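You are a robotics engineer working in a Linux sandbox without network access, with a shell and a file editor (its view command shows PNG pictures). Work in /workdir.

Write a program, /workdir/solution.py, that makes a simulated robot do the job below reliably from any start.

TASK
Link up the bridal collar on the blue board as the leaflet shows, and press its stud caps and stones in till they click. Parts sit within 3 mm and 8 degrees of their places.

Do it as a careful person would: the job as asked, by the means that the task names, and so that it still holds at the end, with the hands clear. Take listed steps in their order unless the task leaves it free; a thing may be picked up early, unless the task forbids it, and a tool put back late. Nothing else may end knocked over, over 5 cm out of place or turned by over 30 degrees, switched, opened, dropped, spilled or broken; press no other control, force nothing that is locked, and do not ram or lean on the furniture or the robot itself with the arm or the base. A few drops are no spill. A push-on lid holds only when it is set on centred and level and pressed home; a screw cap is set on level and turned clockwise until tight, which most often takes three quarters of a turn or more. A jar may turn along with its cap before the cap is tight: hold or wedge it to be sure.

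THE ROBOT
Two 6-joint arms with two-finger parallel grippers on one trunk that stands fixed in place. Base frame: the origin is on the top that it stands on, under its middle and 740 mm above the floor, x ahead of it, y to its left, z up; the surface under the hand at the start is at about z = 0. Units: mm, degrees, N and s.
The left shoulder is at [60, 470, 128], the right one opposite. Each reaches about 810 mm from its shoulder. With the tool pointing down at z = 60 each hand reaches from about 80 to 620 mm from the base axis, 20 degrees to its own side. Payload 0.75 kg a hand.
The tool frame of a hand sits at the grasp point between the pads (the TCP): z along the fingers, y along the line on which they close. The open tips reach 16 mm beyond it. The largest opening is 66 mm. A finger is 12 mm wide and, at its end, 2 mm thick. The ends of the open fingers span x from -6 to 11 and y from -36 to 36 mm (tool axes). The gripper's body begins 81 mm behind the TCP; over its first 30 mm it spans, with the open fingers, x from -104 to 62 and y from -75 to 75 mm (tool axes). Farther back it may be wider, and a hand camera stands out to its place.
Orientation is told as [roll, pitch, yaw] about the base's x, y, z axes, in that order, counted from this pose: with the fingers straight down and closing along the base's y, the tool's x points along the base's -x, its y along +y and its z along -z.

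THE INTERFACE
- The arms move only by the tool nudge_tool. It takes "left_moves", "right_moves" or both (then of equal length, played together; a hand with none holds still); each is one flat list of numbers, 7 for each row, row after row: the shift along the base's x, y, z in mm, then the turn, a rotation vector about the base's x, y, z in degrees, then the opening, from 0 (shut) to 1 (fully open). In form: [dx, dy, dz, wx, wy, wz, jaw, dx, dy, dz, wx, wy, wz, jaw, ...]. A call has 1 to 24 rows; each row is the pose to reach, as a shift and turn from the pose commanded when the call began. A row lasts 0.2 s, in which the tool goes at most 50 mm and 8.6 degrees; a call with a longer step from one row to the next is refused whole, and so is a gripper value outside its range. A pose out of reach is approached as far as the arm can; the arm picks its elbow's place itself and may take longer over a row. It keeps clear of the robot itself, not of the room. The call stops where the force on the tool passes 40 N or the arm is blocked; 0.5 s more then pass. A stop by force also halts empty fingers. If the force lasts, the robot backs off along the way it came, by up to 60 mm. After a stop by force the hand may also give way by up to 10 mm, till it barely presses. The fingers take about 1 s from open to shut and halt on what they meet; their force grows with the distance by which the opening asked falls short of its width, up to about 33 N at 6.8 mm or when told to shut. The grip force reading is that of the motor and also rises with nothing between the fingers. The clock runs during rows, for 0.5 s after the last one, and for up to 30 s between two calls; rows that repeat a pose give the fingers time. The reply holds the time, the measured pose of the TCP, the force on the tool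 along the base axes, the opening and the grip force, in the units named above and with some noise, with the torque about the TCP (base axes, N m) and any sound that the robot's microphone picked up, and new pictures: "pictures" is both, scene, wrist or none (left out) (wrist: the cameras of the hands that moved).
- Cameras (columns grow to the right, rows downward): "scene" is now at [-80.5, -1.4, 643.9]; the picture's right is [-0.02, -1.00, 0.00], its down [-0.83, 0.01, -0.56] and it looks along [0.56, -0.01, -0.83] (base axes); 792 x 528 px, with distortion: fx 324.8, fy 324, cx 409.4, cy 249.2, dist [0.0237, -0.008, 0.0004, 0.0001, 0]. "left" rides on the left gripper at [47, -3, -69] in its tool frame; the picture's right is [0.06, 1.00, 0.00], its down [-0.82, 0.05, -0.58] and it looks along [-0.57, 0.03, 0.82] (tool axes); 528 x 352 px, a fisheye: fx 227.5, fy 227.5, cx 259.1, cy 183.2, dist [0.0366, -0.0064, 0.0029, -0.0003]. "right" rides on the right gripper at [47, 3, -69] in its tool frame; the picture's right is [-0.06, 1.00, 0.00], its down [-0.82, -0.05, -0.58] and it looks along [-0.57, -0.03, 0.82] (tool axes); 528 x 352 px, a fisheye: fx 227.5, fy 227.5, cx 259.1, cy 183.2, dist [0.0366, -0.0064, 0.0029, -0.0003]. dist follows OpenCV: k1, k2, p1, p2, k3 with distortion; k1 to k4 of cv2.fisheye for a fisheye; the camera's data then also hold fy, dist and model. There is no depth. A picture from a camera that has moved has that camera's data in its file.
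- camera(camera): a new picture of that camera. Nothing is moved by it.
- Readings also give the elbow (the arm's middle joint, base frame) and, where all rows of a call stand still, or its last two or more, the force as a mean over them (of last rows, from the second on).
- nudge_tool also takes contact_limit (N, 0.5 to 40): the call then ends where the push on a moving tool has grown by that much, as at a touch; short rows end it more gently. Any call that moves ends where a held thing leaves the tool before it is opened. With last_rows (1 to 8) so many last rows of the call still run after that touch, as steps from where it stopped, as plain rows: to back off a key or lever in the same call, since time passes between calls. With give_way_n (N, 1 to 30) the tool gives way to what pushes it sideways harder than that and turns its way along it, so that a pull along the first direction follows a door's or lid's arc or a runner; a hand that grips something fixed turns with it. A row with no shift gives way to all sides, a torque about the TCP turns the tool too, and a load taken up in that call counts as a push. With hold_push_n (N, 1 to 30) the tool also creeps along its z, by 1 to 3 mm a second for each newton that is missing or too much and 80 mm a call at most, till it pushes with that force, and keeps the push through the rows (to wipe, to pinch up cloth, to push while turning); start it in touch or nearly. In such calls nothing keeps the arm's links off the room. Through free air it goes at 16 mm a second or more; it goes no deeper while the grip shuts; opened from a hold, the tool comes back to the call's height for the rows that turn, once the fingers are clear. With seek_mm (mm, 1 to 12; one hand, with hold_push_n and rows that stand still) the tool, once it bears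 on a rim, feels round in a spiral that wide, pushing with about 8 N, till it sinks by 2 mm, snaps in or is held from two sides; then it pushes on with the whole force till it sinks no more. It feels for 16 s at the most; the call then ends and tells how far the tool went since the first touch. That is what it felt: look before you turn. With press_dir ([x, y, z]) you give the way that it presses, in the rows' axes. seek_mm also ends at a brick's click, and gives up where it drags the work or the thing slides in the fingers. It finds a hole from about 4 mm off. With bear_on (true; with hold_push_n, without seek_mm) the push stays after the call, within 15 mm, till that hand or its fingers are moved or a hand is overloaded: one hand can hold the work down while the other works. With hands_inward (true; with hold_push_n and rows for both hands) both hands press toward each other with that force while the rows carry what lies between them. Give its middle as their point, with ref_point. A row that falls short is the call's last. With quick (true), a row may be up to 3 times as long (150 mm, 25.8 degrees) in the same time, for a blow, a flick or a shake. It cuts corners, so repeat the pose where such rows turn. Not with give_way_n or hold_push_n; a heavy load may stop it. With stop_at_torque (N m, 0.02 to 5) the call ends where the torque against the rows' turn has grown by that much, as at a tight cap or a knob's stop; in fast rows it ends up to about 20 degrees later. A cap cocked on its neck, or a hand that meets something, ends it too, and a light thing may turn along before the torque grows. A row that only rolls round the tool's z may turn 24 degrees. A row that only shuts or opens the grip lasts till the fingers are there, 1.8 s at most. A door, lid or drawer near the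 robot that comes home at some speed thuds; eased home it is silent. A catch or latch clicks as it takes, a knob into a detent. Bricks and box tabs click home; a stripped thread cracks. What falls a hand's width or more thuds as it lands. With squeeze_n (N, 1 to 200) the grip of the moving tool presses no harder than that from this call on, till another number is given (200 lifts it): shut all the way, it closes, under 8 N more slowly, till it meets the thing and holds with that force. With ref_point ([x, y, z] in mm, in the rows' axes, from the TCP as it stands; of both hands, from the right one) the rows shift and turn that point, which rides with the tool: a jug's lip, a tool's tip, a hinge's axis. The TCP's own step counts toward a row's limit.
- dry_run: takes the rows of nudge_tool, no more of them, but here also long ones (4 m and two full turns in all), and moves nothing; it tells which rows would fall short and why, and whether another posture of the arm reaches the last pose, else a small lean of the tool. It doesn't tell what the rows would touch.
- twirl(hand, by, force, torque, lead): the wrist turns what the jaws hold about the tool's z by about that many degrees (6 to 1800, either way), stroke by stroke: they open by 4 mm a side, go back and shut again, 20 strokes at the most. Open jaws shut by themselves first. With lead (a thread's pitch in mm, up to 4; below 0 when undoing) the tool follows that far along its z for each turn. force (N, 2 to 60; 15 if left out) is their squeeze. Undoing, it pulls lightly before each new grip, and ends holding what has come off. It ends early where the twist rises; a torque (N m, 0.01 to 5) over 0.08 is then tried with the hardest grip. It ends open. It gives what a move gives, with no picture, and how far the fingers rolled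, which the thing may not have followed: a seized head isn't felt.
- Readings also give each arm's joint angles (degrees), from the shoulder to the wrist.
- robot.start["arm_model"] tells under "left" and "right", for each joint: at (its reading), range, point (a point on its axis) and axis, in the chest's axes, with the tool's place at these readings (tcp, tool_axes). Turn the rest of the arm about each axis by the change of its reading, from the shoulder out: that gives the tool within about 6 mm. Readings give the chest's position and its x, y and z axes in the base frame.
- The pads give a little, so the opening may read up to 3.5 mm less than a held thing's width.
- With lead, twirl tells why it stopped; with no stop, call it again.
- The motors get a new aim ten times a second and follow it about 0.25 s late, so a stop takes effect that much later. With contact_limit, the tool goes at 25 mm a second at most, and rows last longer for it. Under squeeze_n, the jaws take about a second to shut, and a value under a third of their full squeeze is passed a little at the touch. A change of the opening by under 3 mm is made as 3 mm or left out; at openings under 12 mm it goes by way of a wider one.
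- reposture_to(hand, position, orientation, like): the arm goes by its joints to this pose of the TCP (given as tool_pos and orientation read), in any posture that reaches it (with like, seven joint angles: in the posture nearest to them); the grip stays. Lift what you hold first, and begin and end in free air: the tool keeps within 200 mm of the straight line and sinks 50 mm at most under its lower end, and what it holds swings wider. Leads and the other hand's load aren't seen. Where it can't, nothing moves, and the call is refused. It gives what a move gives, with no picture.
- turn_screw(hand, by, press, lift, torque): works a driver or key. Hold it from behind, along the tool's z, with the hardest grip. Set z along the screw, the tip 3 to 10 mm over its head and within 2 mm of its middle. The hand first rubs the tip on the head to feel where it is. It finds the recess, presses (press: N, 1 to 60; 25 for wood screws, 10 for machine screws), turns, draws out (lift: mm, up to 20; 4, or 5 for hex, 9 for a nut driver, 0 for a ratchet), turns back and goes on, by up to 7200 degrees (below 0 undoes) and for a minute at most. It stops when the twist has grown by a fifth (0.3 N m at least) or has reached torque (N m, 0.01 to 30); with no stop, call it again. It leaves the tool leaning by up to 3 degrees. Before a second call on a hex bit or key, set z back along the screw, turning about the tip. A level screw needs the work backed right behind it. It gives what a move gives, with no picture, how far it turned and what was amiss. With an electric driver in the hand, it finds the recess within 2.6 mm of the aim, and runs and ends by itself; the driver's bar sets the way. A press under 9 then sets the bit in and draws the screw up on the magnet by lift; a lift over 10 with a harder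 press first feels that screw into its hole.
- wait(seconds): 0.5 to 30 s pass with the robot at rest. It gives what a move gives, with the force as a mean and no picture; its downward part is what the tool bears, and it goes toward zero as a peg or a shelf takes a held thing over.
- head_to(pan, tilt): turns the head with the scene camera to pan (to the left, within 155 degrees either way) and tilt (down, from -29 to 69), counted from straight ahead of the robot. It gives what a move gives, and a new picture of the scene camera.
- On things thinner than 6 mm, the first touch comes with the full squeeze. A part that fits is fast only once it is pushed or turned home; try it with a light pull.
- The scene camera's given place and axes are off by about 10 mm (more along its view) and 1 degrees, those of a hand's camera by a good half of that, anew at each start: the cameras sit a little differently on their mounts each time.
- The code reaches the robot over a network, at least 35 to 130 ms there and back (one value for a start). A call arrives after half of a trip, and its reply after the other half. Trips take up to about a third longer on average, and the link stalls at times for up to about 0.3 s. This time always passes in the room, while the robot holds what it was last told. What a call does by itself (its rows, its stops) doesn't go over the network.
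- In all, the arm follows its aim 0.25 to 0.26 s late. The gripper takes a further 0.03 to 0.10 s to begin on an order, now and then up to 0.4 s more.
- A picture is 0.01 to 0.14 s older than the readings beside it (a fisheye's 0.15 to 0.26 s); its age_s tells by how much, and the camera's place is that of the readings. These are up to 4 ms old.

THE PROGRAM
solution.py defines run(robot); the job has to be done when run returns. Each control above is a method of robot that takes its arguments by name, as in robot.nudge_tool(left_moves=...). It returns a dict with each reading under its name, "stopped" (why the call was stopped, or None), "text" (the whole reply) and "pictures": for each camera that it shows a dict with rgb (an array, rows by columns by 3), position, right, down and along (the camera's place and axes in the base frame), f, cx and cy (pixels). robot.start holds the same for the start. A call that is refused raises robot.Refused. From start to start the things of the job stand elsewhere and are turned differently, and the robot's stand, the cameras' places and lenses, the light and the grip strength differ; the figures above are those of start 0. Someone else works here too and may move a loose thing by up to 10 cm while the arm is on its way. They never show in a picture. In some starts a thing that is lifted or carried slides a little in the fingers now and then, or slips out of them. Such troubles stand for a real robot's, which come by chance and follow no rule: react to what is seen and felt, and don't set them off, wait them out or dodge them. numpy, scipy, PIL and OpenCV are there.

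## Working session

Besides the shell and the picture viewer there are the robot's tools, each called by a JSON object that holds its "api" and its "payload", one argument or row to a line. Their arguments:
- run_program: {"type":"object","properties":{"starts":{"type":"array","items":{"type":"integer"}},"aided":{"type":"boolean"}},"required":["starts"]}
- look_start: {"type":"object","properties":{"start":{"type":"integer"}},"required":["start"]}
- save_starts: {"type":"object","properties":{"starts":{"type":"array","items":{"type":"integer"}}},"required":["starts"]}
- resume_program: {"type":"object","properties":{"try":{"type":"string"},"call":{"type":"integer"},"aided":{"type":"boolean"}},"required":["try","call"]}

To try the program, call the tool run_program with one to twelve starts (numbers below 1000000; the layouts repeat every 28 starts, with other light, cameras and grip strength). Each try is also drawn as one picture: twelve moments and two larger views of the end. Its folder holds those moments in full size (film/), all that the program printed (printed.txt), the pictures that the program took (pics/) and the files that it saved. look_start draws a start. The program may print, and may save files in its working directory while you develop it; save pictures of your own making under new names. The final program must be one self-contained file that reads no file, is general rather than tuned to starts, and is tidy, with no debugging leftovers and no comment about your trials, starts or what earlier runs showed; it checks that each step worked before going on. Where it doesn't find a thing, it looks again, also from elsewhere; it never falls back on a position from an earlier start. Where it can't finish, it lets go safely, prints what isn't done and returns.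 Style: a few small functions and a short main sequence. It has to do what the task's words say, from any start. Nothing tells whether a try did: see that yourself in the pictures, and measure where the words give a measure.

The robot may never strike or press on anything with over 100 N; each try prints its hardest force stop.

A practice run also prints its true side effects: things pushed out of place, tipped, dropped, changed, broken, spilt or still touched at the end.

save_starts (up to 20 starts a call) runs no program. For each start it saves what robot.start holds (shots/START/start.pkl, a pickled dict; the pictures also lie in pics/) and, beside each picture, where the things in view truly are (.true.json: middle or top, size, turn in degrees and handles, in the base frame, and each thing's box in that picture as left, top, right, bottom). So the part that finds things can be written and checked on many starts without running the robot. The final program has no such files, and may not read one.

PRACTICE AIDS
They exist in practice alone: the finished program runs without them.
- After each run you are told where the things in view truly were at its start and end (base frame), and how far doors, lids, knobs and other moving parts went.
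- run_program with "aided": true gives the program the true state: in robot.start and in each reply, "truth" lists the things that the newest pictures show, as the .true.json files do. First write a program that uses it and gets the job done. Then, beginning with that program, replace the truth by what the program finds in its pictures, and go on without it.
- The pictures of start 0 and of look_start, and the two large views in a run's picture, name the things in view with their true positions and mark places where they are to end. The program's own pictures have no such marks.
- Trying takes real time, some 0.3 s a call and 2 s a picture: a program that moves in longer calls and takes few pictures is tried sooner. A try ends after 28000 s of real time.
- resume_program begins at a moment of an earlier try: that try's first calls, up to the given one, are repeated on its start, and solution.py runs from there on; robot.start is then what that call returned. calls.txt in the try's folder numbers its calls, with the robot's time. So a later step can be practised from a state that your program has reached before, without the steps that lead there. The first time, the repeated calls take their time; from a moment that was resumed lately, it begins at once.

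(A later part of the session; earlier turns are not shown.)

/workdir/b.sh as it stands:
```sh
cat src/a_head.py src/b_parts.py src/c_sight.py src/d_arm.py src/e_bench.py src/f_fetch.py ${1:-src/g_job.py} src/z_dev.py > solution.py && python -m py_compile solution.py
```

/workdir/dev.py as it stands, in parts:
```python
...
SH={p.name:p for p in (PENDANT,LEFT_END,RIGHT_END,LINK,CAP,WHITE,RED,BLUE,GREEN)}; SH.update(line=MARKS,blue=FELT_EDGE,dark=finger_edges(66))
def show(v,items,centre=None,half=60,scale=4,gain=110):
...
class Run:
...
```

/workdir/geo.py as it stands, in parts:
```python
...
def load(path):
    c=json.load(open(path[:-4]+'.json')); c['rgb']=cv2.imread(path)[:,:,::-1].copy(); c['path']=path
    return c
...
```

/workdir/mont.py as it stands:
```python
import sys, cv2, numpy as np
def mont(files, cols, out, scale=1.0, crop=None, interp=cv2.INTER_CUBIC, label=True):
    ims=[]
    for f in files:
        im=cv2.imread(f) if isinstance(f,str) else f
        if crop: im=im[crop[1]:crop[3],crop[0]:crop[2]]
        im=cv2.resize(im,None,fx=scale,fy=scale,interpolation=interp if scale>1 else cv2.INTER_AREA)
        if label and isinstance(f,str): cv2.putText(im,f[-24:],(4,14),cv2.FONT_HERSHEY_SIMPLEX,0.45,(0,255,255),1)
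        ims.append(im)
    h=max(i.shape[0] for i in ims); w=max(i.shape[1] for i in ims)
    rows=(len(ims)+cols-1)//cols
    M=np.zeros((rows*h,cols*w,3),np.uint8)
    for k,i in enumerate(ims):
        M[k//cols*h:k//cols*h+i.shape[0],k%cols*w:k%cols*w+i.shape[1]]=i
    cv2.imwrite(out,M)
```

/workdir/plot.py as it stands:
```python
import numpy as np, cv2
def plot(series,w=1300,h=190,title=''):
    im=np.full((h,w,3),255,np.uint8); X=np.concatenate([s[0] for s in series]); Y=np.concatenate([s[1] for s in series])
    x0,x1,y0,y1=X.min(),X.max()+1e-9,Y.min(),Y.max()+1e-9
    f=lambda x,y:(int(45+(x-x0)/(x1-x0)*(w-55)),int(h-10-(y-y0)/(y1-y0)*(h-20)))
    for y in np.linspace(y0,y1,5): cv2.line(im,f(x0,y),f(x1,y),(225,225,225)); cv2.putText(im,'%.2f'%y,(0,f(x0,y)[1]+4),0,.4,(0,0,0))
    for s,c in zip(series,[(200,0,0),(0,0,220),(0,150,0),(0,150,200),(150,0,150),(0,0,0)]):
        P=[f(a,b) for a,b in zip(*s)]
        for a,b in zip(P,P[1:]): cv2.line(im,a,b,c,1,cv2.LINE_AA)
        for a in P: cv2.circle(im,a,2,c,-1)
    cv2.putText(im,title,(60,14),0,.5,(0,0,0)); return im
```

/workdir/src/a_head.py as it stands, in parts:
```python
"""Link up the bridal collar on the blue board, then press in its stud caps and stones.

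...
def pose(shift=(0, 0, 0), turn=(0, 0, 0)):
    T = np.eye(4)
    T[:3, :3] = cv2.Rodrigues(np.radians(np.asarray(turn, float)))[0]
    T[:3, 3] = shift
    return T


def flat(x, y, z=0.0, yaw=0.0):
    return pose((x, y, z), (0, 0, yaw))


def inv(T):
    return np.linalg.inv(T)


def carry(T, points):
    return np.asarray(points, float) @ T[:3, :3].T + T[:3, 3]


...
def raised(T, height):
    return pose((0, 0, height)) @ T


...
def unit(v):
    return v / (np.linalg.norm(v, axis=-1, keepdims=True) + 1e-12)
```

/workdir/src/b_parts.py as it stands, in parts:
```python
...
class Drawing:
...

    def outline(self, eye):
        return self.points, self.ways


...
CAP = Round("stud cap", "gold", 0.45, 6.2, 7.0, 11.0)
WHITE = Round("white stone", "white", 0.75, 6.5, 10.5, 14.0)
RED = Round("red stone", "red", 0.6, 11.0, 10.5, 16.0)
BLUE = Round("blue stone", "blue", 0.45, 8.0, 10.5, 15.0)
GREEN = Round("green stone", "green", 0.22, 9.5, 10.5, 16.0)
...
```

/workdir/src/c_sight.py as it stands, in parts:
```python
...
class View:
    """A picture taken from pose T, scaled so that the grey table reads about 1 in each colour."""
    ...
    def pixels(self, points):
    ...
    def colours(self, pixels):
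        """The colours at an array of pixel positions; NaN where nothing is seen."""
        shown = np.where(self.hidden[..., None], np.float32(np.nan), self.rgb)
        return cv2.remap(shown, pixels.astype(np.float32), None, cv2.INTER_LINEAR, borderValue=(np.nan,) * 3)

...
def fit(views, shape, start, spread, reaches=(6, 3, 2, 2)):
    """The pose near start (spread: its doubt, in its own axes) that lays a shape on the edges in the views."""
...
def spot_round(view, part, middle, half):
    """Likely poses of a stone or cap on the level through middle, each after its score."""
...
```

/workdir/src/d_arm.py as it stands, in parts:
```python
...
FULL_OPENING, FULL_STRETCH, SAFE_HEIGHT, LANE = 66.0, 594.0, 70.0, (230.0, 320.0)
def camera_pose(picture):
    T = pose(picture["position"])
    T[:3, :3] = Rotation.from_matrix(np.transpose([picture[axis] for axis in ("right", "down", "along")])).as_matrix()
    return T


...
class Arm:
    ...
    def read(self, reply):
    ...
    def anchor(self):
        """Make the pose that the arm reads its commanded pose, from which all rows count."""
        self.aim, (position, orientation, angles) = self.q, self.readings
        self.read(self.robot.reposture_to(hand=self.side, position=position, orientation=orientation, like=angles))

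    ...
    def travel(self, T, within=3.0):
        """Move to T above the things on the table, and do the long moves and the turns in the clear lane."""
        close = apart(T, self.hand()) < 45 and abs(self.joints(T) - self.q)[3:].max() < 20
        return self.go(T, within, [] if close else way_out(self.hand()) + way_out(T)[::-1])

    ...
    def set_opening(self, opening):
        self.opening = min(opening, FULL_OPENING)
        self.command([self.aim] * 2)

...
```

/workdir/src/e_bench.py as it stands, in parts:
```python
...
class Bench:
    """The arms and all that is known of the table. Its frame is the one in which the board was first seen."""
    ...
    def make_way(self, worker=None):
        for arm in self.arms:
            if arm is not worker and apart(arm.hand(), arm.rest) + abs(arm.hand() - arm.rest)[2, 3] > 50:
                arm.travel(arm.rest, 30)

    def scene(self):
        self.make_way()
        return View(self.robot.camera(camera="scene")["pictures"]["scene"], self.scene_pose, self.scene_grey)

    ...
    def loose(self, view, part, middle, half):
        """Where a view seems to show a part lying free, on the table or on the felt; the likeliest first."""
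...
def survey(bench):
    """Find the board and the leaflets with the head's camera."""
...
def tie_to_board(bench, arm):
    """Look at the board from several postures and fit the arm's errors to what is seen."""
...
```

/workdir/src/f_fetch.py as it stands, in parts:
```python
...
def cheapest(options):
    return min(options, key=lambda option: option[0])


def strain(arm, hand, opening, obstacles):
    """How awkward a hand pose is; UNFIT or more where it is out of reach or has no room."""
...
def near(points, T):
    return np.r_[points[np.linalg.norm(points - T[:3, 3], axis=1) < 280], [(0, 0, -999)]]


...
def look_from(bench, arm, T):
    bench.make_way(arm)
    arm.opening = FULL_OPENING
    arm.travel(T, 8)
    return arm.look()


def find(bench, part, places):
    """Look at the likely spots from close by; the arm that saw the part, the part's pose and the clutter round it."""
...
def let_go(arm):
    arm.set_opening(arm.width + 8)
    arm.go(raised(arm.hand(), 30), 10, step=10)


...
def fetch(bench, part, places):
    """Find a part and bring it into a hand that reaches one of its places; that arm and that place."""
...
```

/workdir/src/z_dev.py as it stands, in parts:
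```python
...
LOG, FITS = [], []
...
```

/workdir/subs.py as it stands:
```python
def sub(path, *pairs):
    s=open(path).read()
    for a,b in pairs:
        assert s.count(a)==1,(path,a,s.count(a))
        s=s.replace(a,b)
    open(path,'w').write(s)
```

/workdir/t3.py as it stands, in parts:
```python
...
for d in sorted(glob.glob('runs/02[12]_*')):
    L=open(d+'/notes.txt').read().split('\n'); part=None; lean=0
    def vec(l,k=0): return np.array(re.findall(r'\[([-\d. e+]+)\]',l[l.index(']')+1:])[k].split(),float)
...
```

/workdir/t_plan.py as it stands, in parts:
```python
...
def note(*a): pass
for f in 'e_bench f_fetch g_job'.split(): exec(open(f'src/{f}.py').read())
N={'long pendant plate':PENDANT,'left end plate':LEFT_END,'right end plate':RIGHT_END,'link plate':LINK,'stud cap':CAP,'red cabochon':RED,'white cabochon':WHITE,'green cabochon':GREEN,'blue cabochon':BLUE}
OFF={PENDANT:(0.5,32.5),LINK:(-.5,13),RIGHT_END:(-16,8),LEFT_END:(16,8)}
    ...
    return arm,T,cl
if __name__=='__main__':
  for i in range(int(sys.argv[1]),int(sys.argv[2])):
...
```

```bash
cd /workdir && python - <<'E'
import pickle,glob
for d in sorted(glob.glob('runs/024_*')):
    L=pickle.load(open(d+'/log.pkl','rb'))
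    last=[l for l in L if 'scene' in l[2]['pictures']][-1][2]['truth']
    if isinstance(last,dict): print(last.keys()); last=last.get('things',last)
    print(d,[(t['name'][:6],t['tilt'],t['foot_top_z']) for t in last if 'cap' in t['name'] or 'cabo' in t['name']])
E
```

```text
runs/024_start21 [('stud c', 180, [0.0, 11.0]), ('stud c', 0, [16.0, 27.0]), ('stud c', 0, [0.0, 11.0]), ('stud c', 90, [0.0, 13.0]), ('red ca', 0, [0.0, 16.0]), ('white ', 180, [0.0, 14.0]), ('white ', 0, [0.0, 14.0]), ('green ', 0, [0.0, 16.0]), ('green ', 0, [0.0, 16.0]), ('blue c', 0, [0.0, 15.0]), ('blue c', 0, [0.0, 15.0])]
runs/024_start3 [('stud c', 0, [16.0, 27.0]), ('stud c', 180, [0.0, 11.0]), ('stud c', 0, [16.0, 27.0]), ('stud c', 0, [16.0, 27.0]), ('red ca', 0, [0.0, 16.0]), ('white ', 92, [-2.0, 15.0]), ('white ', 0, [0.0, 14.0]), ('green ', 0, [0.0, 16.0]), ('green ', 0, [0.0, 16.0]), ('blue c', 92, [-3.0, 18.0]), ('blue c', 0, [16.0, 31.0])]
runs/024_start6 [('stud c', 0, [16.0, 27.0]), ('stud c', 90, [-2.0, 15.0]), ('stud c', 0, [16.0, 27.0]), ('stud c', 0, [16.0, 27.0]), ('red ca', 0, [0.0, 16.0]), ('white ', 92, [14.0, 31.0]), ('white ', 180, [0.0, 14.0]), ('green ', 0, [0.0, 16.0]), ('green ', 0, [0.0, 16.0]), ('blue c', 0, [0.0, 15.0]), ('blue c', 0, [0.0, 15.0])]
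```

View /workdir/runs/024_start3/film.png

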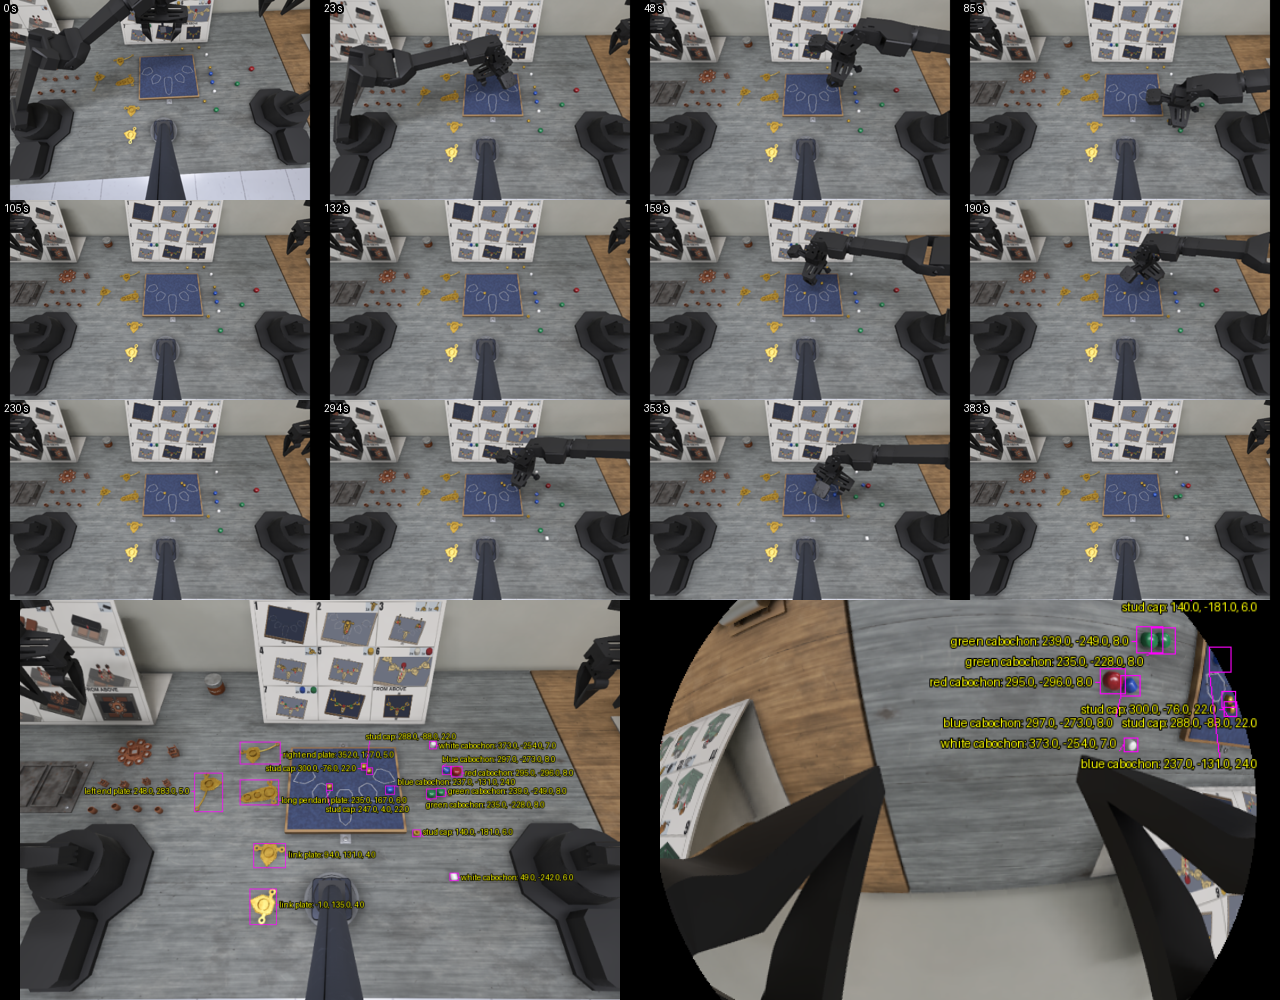

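```bash
cd /workdir && cat > t5.py <<'E'
exec(open('dev.py').read())
ims=[]
for n in ('024_start3','024_start6','024_start21'):
    R=Run(n)
    for i,(name,kw,r) in enumerate(R.log):
        if name=='camera' and kw['camera']!='scene':
            tr=r['truth']
            for t in tr:
                if ('cap' in t['name'] or 'cabo' in t['name']) and t['tilt']>20:
                    l,tp,rt,b=t['box']
                    if rt-l>22 and 30<l<470 and 30<tp<300:
                        im=cv2.imread(R.file[i]); c=((l+rt)/2,(tp+b)/2)
                        tile=cv2.resize(cv2.getRectSubPix(im,(60,60),c),(200,200),interpolation=cv2.INTER_CUBIC)
                        cv2.putText(tile,'%s %d %d'%(n[9:],i,t['tilt']),(3,13),0,.45,(0,255,255)); ims.append(tile)
print(len(ims)); mont(ims[:42],7,'v/a.png',1)
E
python t5.py
```

```text
Traceback (most recent call last):
  File "/workdir/t5.py", line 10, in <module>
    l,tp,rt,b=t['box']
              ~^^^^^^^
KeyError: 'box'
```

View /workdir/v/a.png

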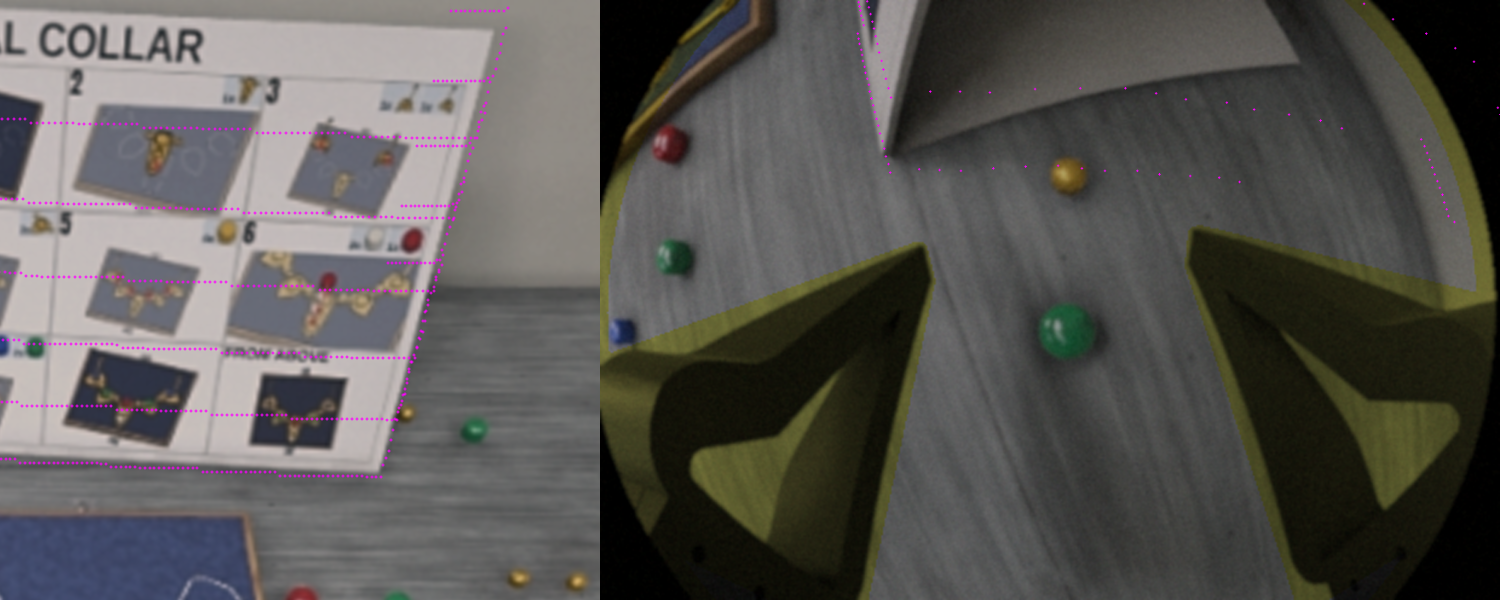

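```bash
cd /workdir && cat > t5.py <<'E'
exec(open('dev.py').read())
N={'stud cap':CAP,'red cabochon':RED,'white cabochon':WHITE,'green cabochon':GREEN,'blue cabochon':BLUE}
ims=[]
for n in ('024_start3','024_start6','024_start21'):
    R=Run(n); grey=[f for f in R.fits if f['by']=='measure'][0]['grey'][0]
    for i,(name,kw,r) in enumerate(R.log):
        if name=='camera' and kw['camera']!='scene':
            p=geo.load(R.file[i]); v=View(p,camera_pose(p),grey)
            for t in r['truth']:
                if t['name'] in N and t['tilt']>20 and np.linalg.norm(np.array(t['centre'])-p['position'])<190:
                    C=spot_round(v,N[t['name']],(*t['centre'][:2],t['centre'][2]-7),40)
                    if C and C[0][0]>0.5:
                        c=v.pixels(carry(C[0][1],(0,0,7))); im=cv2.imread(R.file[i])
                        tile=cv2.resize(cv2.getRectSubPix(im,(50,50),tuple(map(float,c))),(200,200),interpolation=cv2.INTER_CUBIC)
                        cv2.putText(tile,'%s %d %d'%(n[9:],i,t['tilt']),(3,13),0,.45,(0,255,255)); ims.append(tile)
print(len(ims)); mont(ims[:42],7,'v/a.png',1)
E
python t5.py
```

```text
43
numpy/_core/fromnumeric.py:3860: RuntimeWarning: Mean of empty slice.
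  return _methods._mean(a, axis=axis, dtype=dtype,
numpy/_core/_methods.py:144: RuntimeWarning: invalid value encountered in divide
  ret = ret.dtype.type(ret / rcount)
```

View /workdir/v/a.png

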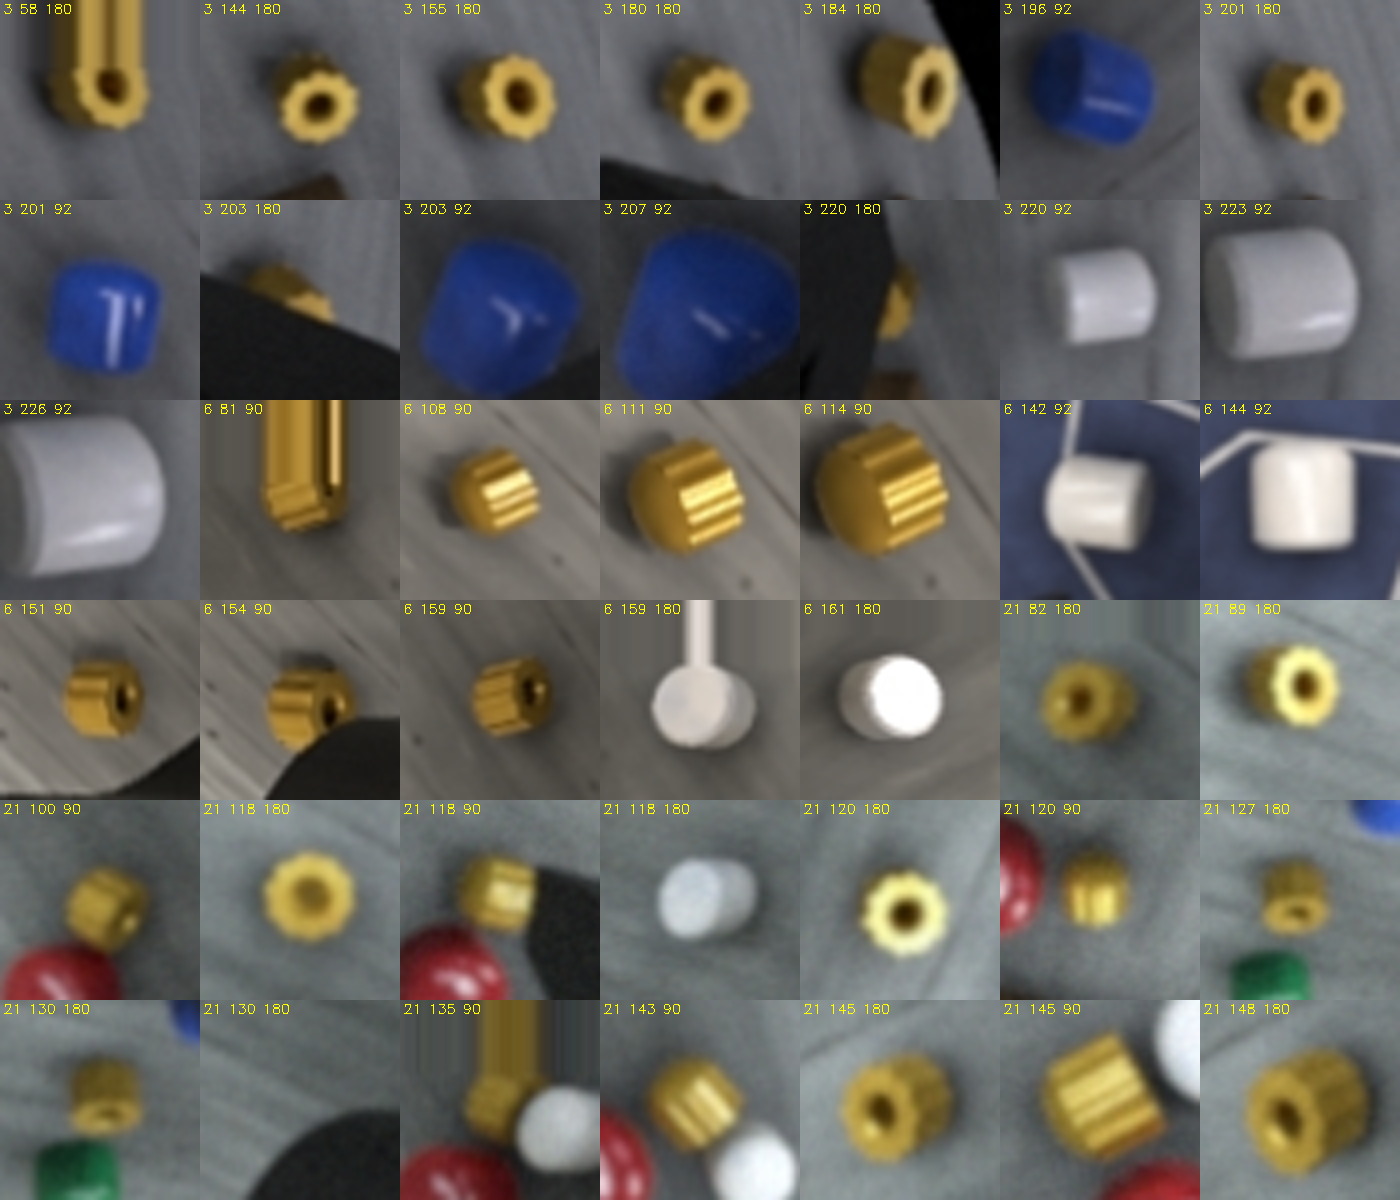

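```bash
cd /workdir && python - <<'E'
from subs import sub
sub('src/b_parts.py',
('''    def outline(self, eye):
        sight = unit(''','''    def tipped(self, tilt):
        """Its pose when it rests with its grip point over the origin, tipped toward x by that angle."""
        heights = (self.profile - self.grip[1:]) @ (-np.sin(np.radians(tilt)), np.cos(np.radians(tilt)))
        return pose((0, 0, -heights.min()), (0, tilt, 0)) @ pose(-self.grip)

    def outline(self, eye):
        sight = unit('''))
E
cat > src/x_drop.py <<'E'

def viewpoint(bench, arm, T, slant):
    """A hand pose from which its camera looks at T from close by, at that angle to the upright."""
    eye = T @ pose((0, 0, 7), (0, -slant, 0)) @ pose((0, 0, 115))
    tilt = pose(turn=(0, 14 - 0.7 * slant, 0))
    hand = pose((inv(T) @ eye)[:3, 3] - (tilt @ arm.mount)[:3, 3]) @ tilt
    obstacles = near(bench.obstacles(), T)
    hands = [T @ flat(0, 0, 0, yaw) @ hand for yaw in range(0, 360, 15)]
    return cheapest((strain(arm, H, FULL_OPENING, obstacles), H) for H in hands)


def run(robot):
    bench = Bench(robot)
    for arm in bench.arms: arm.anchor()
    survey(bench)
    for arm in bench.arms: tie_to_board(bench, arm)
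    view = bench.scene()
    rng = np.random.default_rng(int(abs(bench.board[1, 3]) * 10))
    todo = [(p, T) for p, n in ((CAP, 4), (WHITE, 2), (RED, 1), (BLUE, 2), (GREEN, 2)) for T in bench.loose(view, p, (270, 0), (360, 740))[:n]]
    for part, T in todo:
        for again in range(2):
          try:
            bench.last_spot = T
            goal = bench.board @ flat(rng.uniform(-90, 90), rng.uniform(-70, 30))
            if rng.random() < 0.5: goal = flat(rng.uniform(150, 330), bench.board[1, 3] - rng.uniform(170, 260))
            arm, place = fetch(bench, part, [goal @ flat(0, 0, 0, yaw) for yaw in range(0, 360, 15)])
            G = raised(place, rng.uniform(40, 60)) @ inv(arm.held)
            G = min((G @ pose(turn=(0, s * 32, 0)) for s in (1, -1)), key=lambda H: strain(arm, H, 30, bench.obstacles()))
            arm.travel(G, 10); arm.set_opening(66); arm.part = None
            robot.wait(seconds=2)
            T = bench.last_spot = place
            _, T, _ = find(bench, part, [place])
            for slant in (0, 60):
                cost, H = viewpoint(bench, arm, T, slant)
                if cost < 40:
                    v = look_from(bench, arm, H)
                    fit([v], part, T, (3, 3, 0, 0, 0, 0))
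                    note("view", part.name, slant, cost, H[:3, 3])
            tr = [t for t in LOG[-1][2]['truth'] if t['name'][:3] == part.name[:3]]
            if min(tr, key=lambda t: np.linalg.norm(T[:2, 3] - t['centre'][:2]))['tilt'] > 20: 
                bench.seated.append((part, T))
                break
          except Trouble as why:
            note("TROUBLE", why)
            tidy_up(bench)


def tidy_up(bench):
    for arm in bench.arms:
        if arm.hand()[2, 3] < SAFE_HEIGHT:
            let_go(arm)
    bench.make_way()
E
sh b.sh src/x_drop.py
```

```text
(no output)
```

{"api": "run_program", "payload": {
  "starts": [2,3,6,13],
  "aided": true
}}

```text
start 2: the program ran to its end; ended at 874 s after 480 calls; force stops 0; side effects: none; picture: runs/025_start2/film.png
truly, at the start (base frame, mm): long pendant plate middle [47.0, 126.0, 6.0], turned 161.0 degrees; left end plate middle [495.0, 305.0, 5.0], turned -98.0 degrees; right end plate middle [367.0, 168.0, 5.0], turned -3.0 degrees; link plate middle [91.0, 319.0, 4.0], turned -125.0 degrees; link plate middle [219.0, 250.0, 4.0], turned -70.0 degrees; stud cap middle [230.0, -201.0, 6.0], turned -25.0 degrees; stud cap middle [301.0, -404.0, 6.0], turned 103.0 degrees; stud cap middle [411.0, -144.0, 6.0], turned 149.0 degrees; stud cap middle [293.0, -268.0, 6.0], turned -24.0 degrees; red cabochon middle [171.0, -295.0, 8.0], turned -93.0 degrees; white cabochon middle [194.0, -223.0, 7.0], turned -93.0 degrees; white cabochon middle [402.0, -376.0, 7.0], turned 2.0 degrees; green cabochon middle [30.0, -181.0, 8.0], turned 150.0 degrees; green cabochon middle [248.0, -312.0, 8.0], turned -2.0 degrees; blue cabochon middle [365.0, -317.0, 8.0], turned 152.0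 degrees; blue cabochon middle [87.0, -107.0, 8.0], turned 178.0 degrees
truly, at the end (base frame, mm): long pendant plate middle [47.0, 126.0, 6.0], turned 161.0 degrees; left end plate middle [495.0, 305.0, 5.0], turned -98.0 degrees; right end plate middle [367.0, 168.0, 5.0], turned -3.0 degrees; link plate middle [91.0, 319.0, 4.0], turned -125.0 degrees; link plate middle [219.0, 250.0, 4.0], turned -70.0 degrees; stud cap middle [272.0, 9.0, 22.0], turned -52.0 degrees; stud cap middle [432.0, -241.0, 6.0], turned -174.0 degrees; stud cap middle [280.0, -256.0, 6.0], turned -97.0 degrees; stud cap middle [293.0, -268.0, 6.0], turned -24.0 degrees; red cabochon middle [355.0, -303.0, 11.0], turned -51.0 degrees; white cabochon middle [89.0, -230.0, 6.0], turned 146.0 degrees; white cabochon middle [111.0, -159.0, 6.0], turned 129.0 degrees; green cabochon middle [152.0, -270.0, 9.0], turned 155.0 degrees; green cabochon middle [332.0, -198.0, 8.0], turned -98.0 degrees; blue cabochon middle [104.0, -304.0, 8.0], turned -121.0 degrees; blue cabochon middle [273.0, -40.0, 24.0], turned 25.0 degrees
[146] TROUBLE the stud cap was not found
[178] TROUBLE the stud cap was not found
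[208] TROUBLE the stud cap was not found
[240] TROUBLE the stud cap was not found
[434] TROUBLE the blue stone was not found
cpu 26.3

start 3: the program ran to its end; ended at 707 s after 414 calls; force stops 0; side effects: none; picture: runs/025_start3/film.png
truly, at the start (base frame, mm): long pendant plate middle [235.0, 167.0, 6.0], turned -165.0 degrees; left end plate middle [248.0, 283.0, 5.0], turned 9.0 degrees; right end plate middle [352.0, 177.0, 5.0], turned -86.0 degrees; link plate middle [-1.0, 135.0, 4.0], turned 163.0 degrees; link plate middle [94.0, 131.0, 4.0], turned -94.0 degrees; stud cap middle [408.0, -196.0, 6.0], turned -68.0 degrees; stud cap middle [122.0, -181.0, 6.0], turned -10.0 degrees; stud cap middle [288.0, -232.0, 6.0], turned 123.0 degrees; stud cap middle [405.0, -112.0, 6.0], turned -166.0 degrees; red cabochon middle [270.0, -421.0, 8.0], turned 126.0 degrees; white cabochon middle [164.0, -230.0, 7.0], turned -154.0 degrees; white cabochon middle [361.0, -226.0, 7.0], turned -146.0 degrees; green cabochon middle [196.0, -337.0, 8.0], turned -92.0 degrees; green cabochon middle [81.0, -222.0, 8.0], turned 115.0 degrees; blue cabochon middle [254.0, -229.0, 8.0], turned 101.0 degrees; blue cabochon middle [210.0, -228.0, 8.0], turned 124.0 degrees
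truly, at the end (base frame, mm): long pendant plate middle [235.0, 167.0, 6.0], turned -165.0 degrees; left end plate middle [248.0, 283.0, 5.0], turned 9.0 degrees; right end plate middle [352.0, 177.0, 5.0], turned -86.0 degrees; link plate middle [-1.0, 135.0, 4.0], turned 163.0 degrees; link plate middle [94.0, 131.0, 4.0], turned -94.0 degrees; stud cap middle [191.0, -42.0, 22.0], turned 177.0 degrees; stud cap middle [282.0, -63.0, 22.0], turned -135.0 degrees; stud cap middle [277.0, -39.0, 22.0], turned -125.0 degrees; stud cap middle [257.0, 27.0, 22.0], turned 106.0 degrees; red cabochon middle [335.0, -211.0, 8.0], turned 85.0 degrees; white cabochon middle [230.0, -288.0, 6.0], turned 144.0 degrees; white cabochon middle [93.0, 260.0, 6.0], turned -26.0 degrees; green cabochon middle [179.0, -280.0, 8.0], turned -148.0 degrees; green cabochon middle [193.0, 159.0, 9.0], turned -150.0 degrees; blue cabochon middle [197.0, -288.0, 8.0], turned -163.0 degrees; blue cabochon middle [346.0, -117.0, 24.0], turned 25.0 degrees
[197] REPLY t=349.1 ["left hand out of reach, approached as far as the arm can: row 1 (row 1: the arm would meet the robot's body; short by 6.0 mm and 0.0 degrees)"]
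[199] REPLY t=350.7 ["left hand out of reach, approached as far as the arm can: row 1 (row 1: the arm would meet the robot's body; short by 7.0 mm and 0.0 degrees)"]
[208] REPLY t=358.6 ["left hand out of reach, approached as far as the arm can: row 1 (row 1: the arm would meet the robot's body; short by 33.0 mm and 2.0 degrees)"]
[210] REPLY t=360.2 ["left hand out of reach, approached as far as the arm can: row 1 (row 1: the arm would meet the robot's body; short by 19.0 mm and 1.0 degrees)"]
[212] REPLY t=361.7 ["left hand out of reach, approached as far as the arm can: row 1 (row 1: the arm would meet the robot's body; short by 16.0 mm and 1.0 degrees)"]
[214] REPLY t=363.3 ["left hand out of reach, approached as far as the arm can: row 1 (row 1: the arm would meet the robot's body; short by 17.0 mm and 1.0 degrees)"]
[216] REPLY t=364.9 ["left hand out of reach, approached as far as the arm can: row 1 (row 1: the arm would meet the robot's body; short by 12.0 mm and 1.0 degrees)"]
[218] REPLY t=366.4 ["left hand out of reach, approached as far as the arm can: row 1 (row 1: the arm would meet the robot's body; short by 12.0 mm and 1.0 degrees)"]
[220] REPLY t=368.0 ["left hand out of reach, approached as far as the arm can: row 1 (row 1: the arm would meet the robot's body; short by 11.0 mm and 1.0 degrees)"]
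[390] TROUBLE the green stone is no longer there
cpu 20.1

start 6: the program ran to its end; ended at 627 s after 355 calls; force stops 0; side effects: none; picture: runs/025_start6/film.png
truly, at the start (base frame, mm): long pendant plate middle [165.0, 144.0, 6.0], turned -95.0 degrees; left end plate middle [507.0, 298.0, 5.0], turned -144.0 degrees; right end plate middle [364.0, 178.0, 5.0], turned -94.0 degrees; link plate middle [222.0, 307.0, 4.0], turned 42.0 degrees; link plate middle [345.0, 293.0, 4.0], turned 61.0 degrees; stud cap middle [116.0, -58.0, 6.0], turned 124.0 degrees; stud cap middle [236.0, -228.0, 6.0], turned -170.0 degrees; stud cap middle [143.0, -306.0, 6.0], turned -44.0 degrees; stud cap middle [354.0, -273.0, 6.0], turned -41.0 degrees; red cabochon middle [553.0, -317.0, 8.0], turned -145.0 degrees; white cabochon middle [96.0, -13.0, 7.0], turned -147.0 degrees; white cabochon middle [186.0, -215.0, 7.0], turned -66.0 degrees; green cabochon middle [356.0, -452.0, 8.0], turned 148.0 degrees; green cabochon middle [199.0, -270.0, 8.0], turned -90.0 degrees; blue cabochon middle [296.0, -282.0, 8.0], turned 28.0 degrees; blue cabochon middle [130.0, -119.0, 8.0], turned 175.0 degrees
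truly, at the end (base frame, mm): long pendant plate middle [165.0, 144.0, 6.0], turned -95.0 degrees; left end plate middle [507.0, 298.0, 5.0], turned -144.0 degrees; right end plate middle [364.0, 178.0, 5.0], turned -94.0 degrees; link plate middle [222.0, 307.0, 4.0], turned 42.0 degrees; link plate middle [345.0, 293.0, 4.0], turned 61.0 degrees; stud cap middle [260.0, -99.0, 22.0], turned 161.0 degrees; stud cap middle [151.0, -276.0, 6.0], turned -155.0 degrees; stud cap middle [168.0, -294.0, 6.0], turned -29.0 degrees; stud cap middle [337.0, -33.0, 22.0], turned -21.0 degrees; red cabochon middle [284.0, 24.0, 24.0], turned 40.0 degrees; white cabochon middle [235.0, -106.0, 22.0], turned 148.0 degrees; white cabochon middle [436.0, 94.0, 6.0], turned -3.0 degrees; green cabochon middle [277.0, -43.0, 24.0], turned 96.0 degrees; green cabochon middle [398.0, 52.0, 25.0], turned -170.0 degrees; blue cabochon middle [197.0, -293.0, 8.0], turned -55.0 degrees; blue cabochon middle [212.0, -309.0, 8.0], turned 112.0 degrees
cpu 20.6

start 13: the program ran to its end; ended at 684 s after 383 calls; force stops 0; side effects: none; picture: runs/025_start13/film.png
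truly, at the start (base frame, mm): long pendant plate middle [162.0, 169.0, 6.0], turned 117.0 degrees; left end plate middle [409.0, 250.0, 5.0], turned -86.0 degrees; right end plate middle [286.0, 183.0, 5.0], turned -105.0 degrees; link plate middle [141.0, 282.0, 4.0], turned -131.0 degrees; link plate middle [257.0, 299.0, 4.0], turned 15.0 degrees; stud cap middle [360.0, -208.0, 6.0], turned 150.0 degrees; stud cap middle [115.0, 55.0, 6.0], turned -144.0 degrees; stud cap middle [262.0, -299.0, 6.0], turned 153.0 degrees; stud cap middle [396.0, -325.0, 6.0], turned -139.0 degrees; red cabochon middle [405.0, -139.0, 8.0], turned 108.0 degrees; white cabochon middle [382.0, 87.0, 7.0], turned -105.0 degrees; white cabochon middle [100.0, -138.0, 7.0], turned 178.0 degrees; green cabochon middle [233.0, -427.0, 8.0], turned 16.0 degrees; green cabochon middle [70.0, -35.0, 8.0], turned -3.0 degrees; blue cabochon middle [316.0, -288.0, 8.0], turned 144.0 degrees; blue cabochon middle [247.0, -244.0, 8.0], turned -30.0 degrees
truly, at the end (base frame, mm): long pendant plate middle [162.0, 169.0, 6.0], turned 117.0 degrees; left end plate middle [409.0, 250.0, 5.0], turned -86.0 degrees; right end plate middle [286.0, 183.0, 5.0], turned -104.0 degrees; link plate middle [141.0, 282.0, 4.0], turned -131.0 degrees; link plate middle [257.0, 299.0, 4.0], turned 15.0 degrees; stud cap middle [240.0, -185.0, 6.0], turned 176.0 degrees; stud cap middle [227.0, 24.0, 22.0], turned -150.0 degrees; stud cap middle [103.0, -355.0, 6.0], turned 147.0 degrees; stud cap middle [238.0, -147.0, 22.0], turned -28.0 degrees; red cabochon middle [195.0, -187.0, 8.0], turned -54.0 degrees; white cabochon middle [126.0, -304.0, 7.0], turned -106.0 degrees; white cabochon middle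 [272.0, -188.0, 6.0], turned -118.0 degrees; green cabochon middle [266.0, 154.0, 9.0], turned 2.0 degrees; green cabochon middle [405.0, -221.0, 9.0], turned 40.0 degrees; blue cabochon middle [238.0, -54.0, 24.0], turned -180.0 degrees; blue cabochon middle [308.0, -207.0, 8.0], turned -29.0 degrees
[365] TROUBLE the green stone is not in the fingers
[380] TROUBLE the green stone is not in the fingers
cpu 24.6
```

```bash
cd /workdir && cat > t6.py <<'E'
exec(open('dev.py').read())
def dataset():
    D=[]
    for d in sorted(glob.glob('runs/025_*')):
        R=Run(d[5:]); N=open(d+'/notes.txt').read().split('\n')
        sl={int(l[1:l.index(']')]):int(l.split()[4]) for l in N if ' view ' in l}
        for f in R.fits:
            if f['by']=='run':
                c=f['calls'][0]; p=SH[f['shape']]; tr=[t for t in R.log[c][2]['truth'] if t['name'][:3]==p.name[:3]]
                if not tr: continue
                t=min(tr,key=lambda t:np.linalg.norm(f['T'][:2,3]-t['centre'][:2]))
                D.append(dict(run=d[14:],call=c,part=p,slant=sl[c],tilt=t['tilt'],yaw=t['yaw'],T=f['start'],view=R.view(f),fit=f['T'],centre=t['centre']))
    return D
if __name__=='__main__':
    D=dataset()
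    for s in (0,60):
        ims=[]
        for e in sorted(D,key=lambda e:(e['part'].name,e['tilt'])):
            if e['slant']==s:
                im=cv2.resize(show(e['view'],[],carry(e['fit'],(0,0,7)),30,2),(130,130)); cv2.putText(im,'%s %d %d'%(e['run'],e['call'],e['tilt']),(2,11),0,.4,(0,255,255)); ims.append(im)
        print(len(ims)); mont(ims,11,'v/s%d.png'%s,1)
E
python t6.py 2>&1 | tail -3
```

```text
54
54
```

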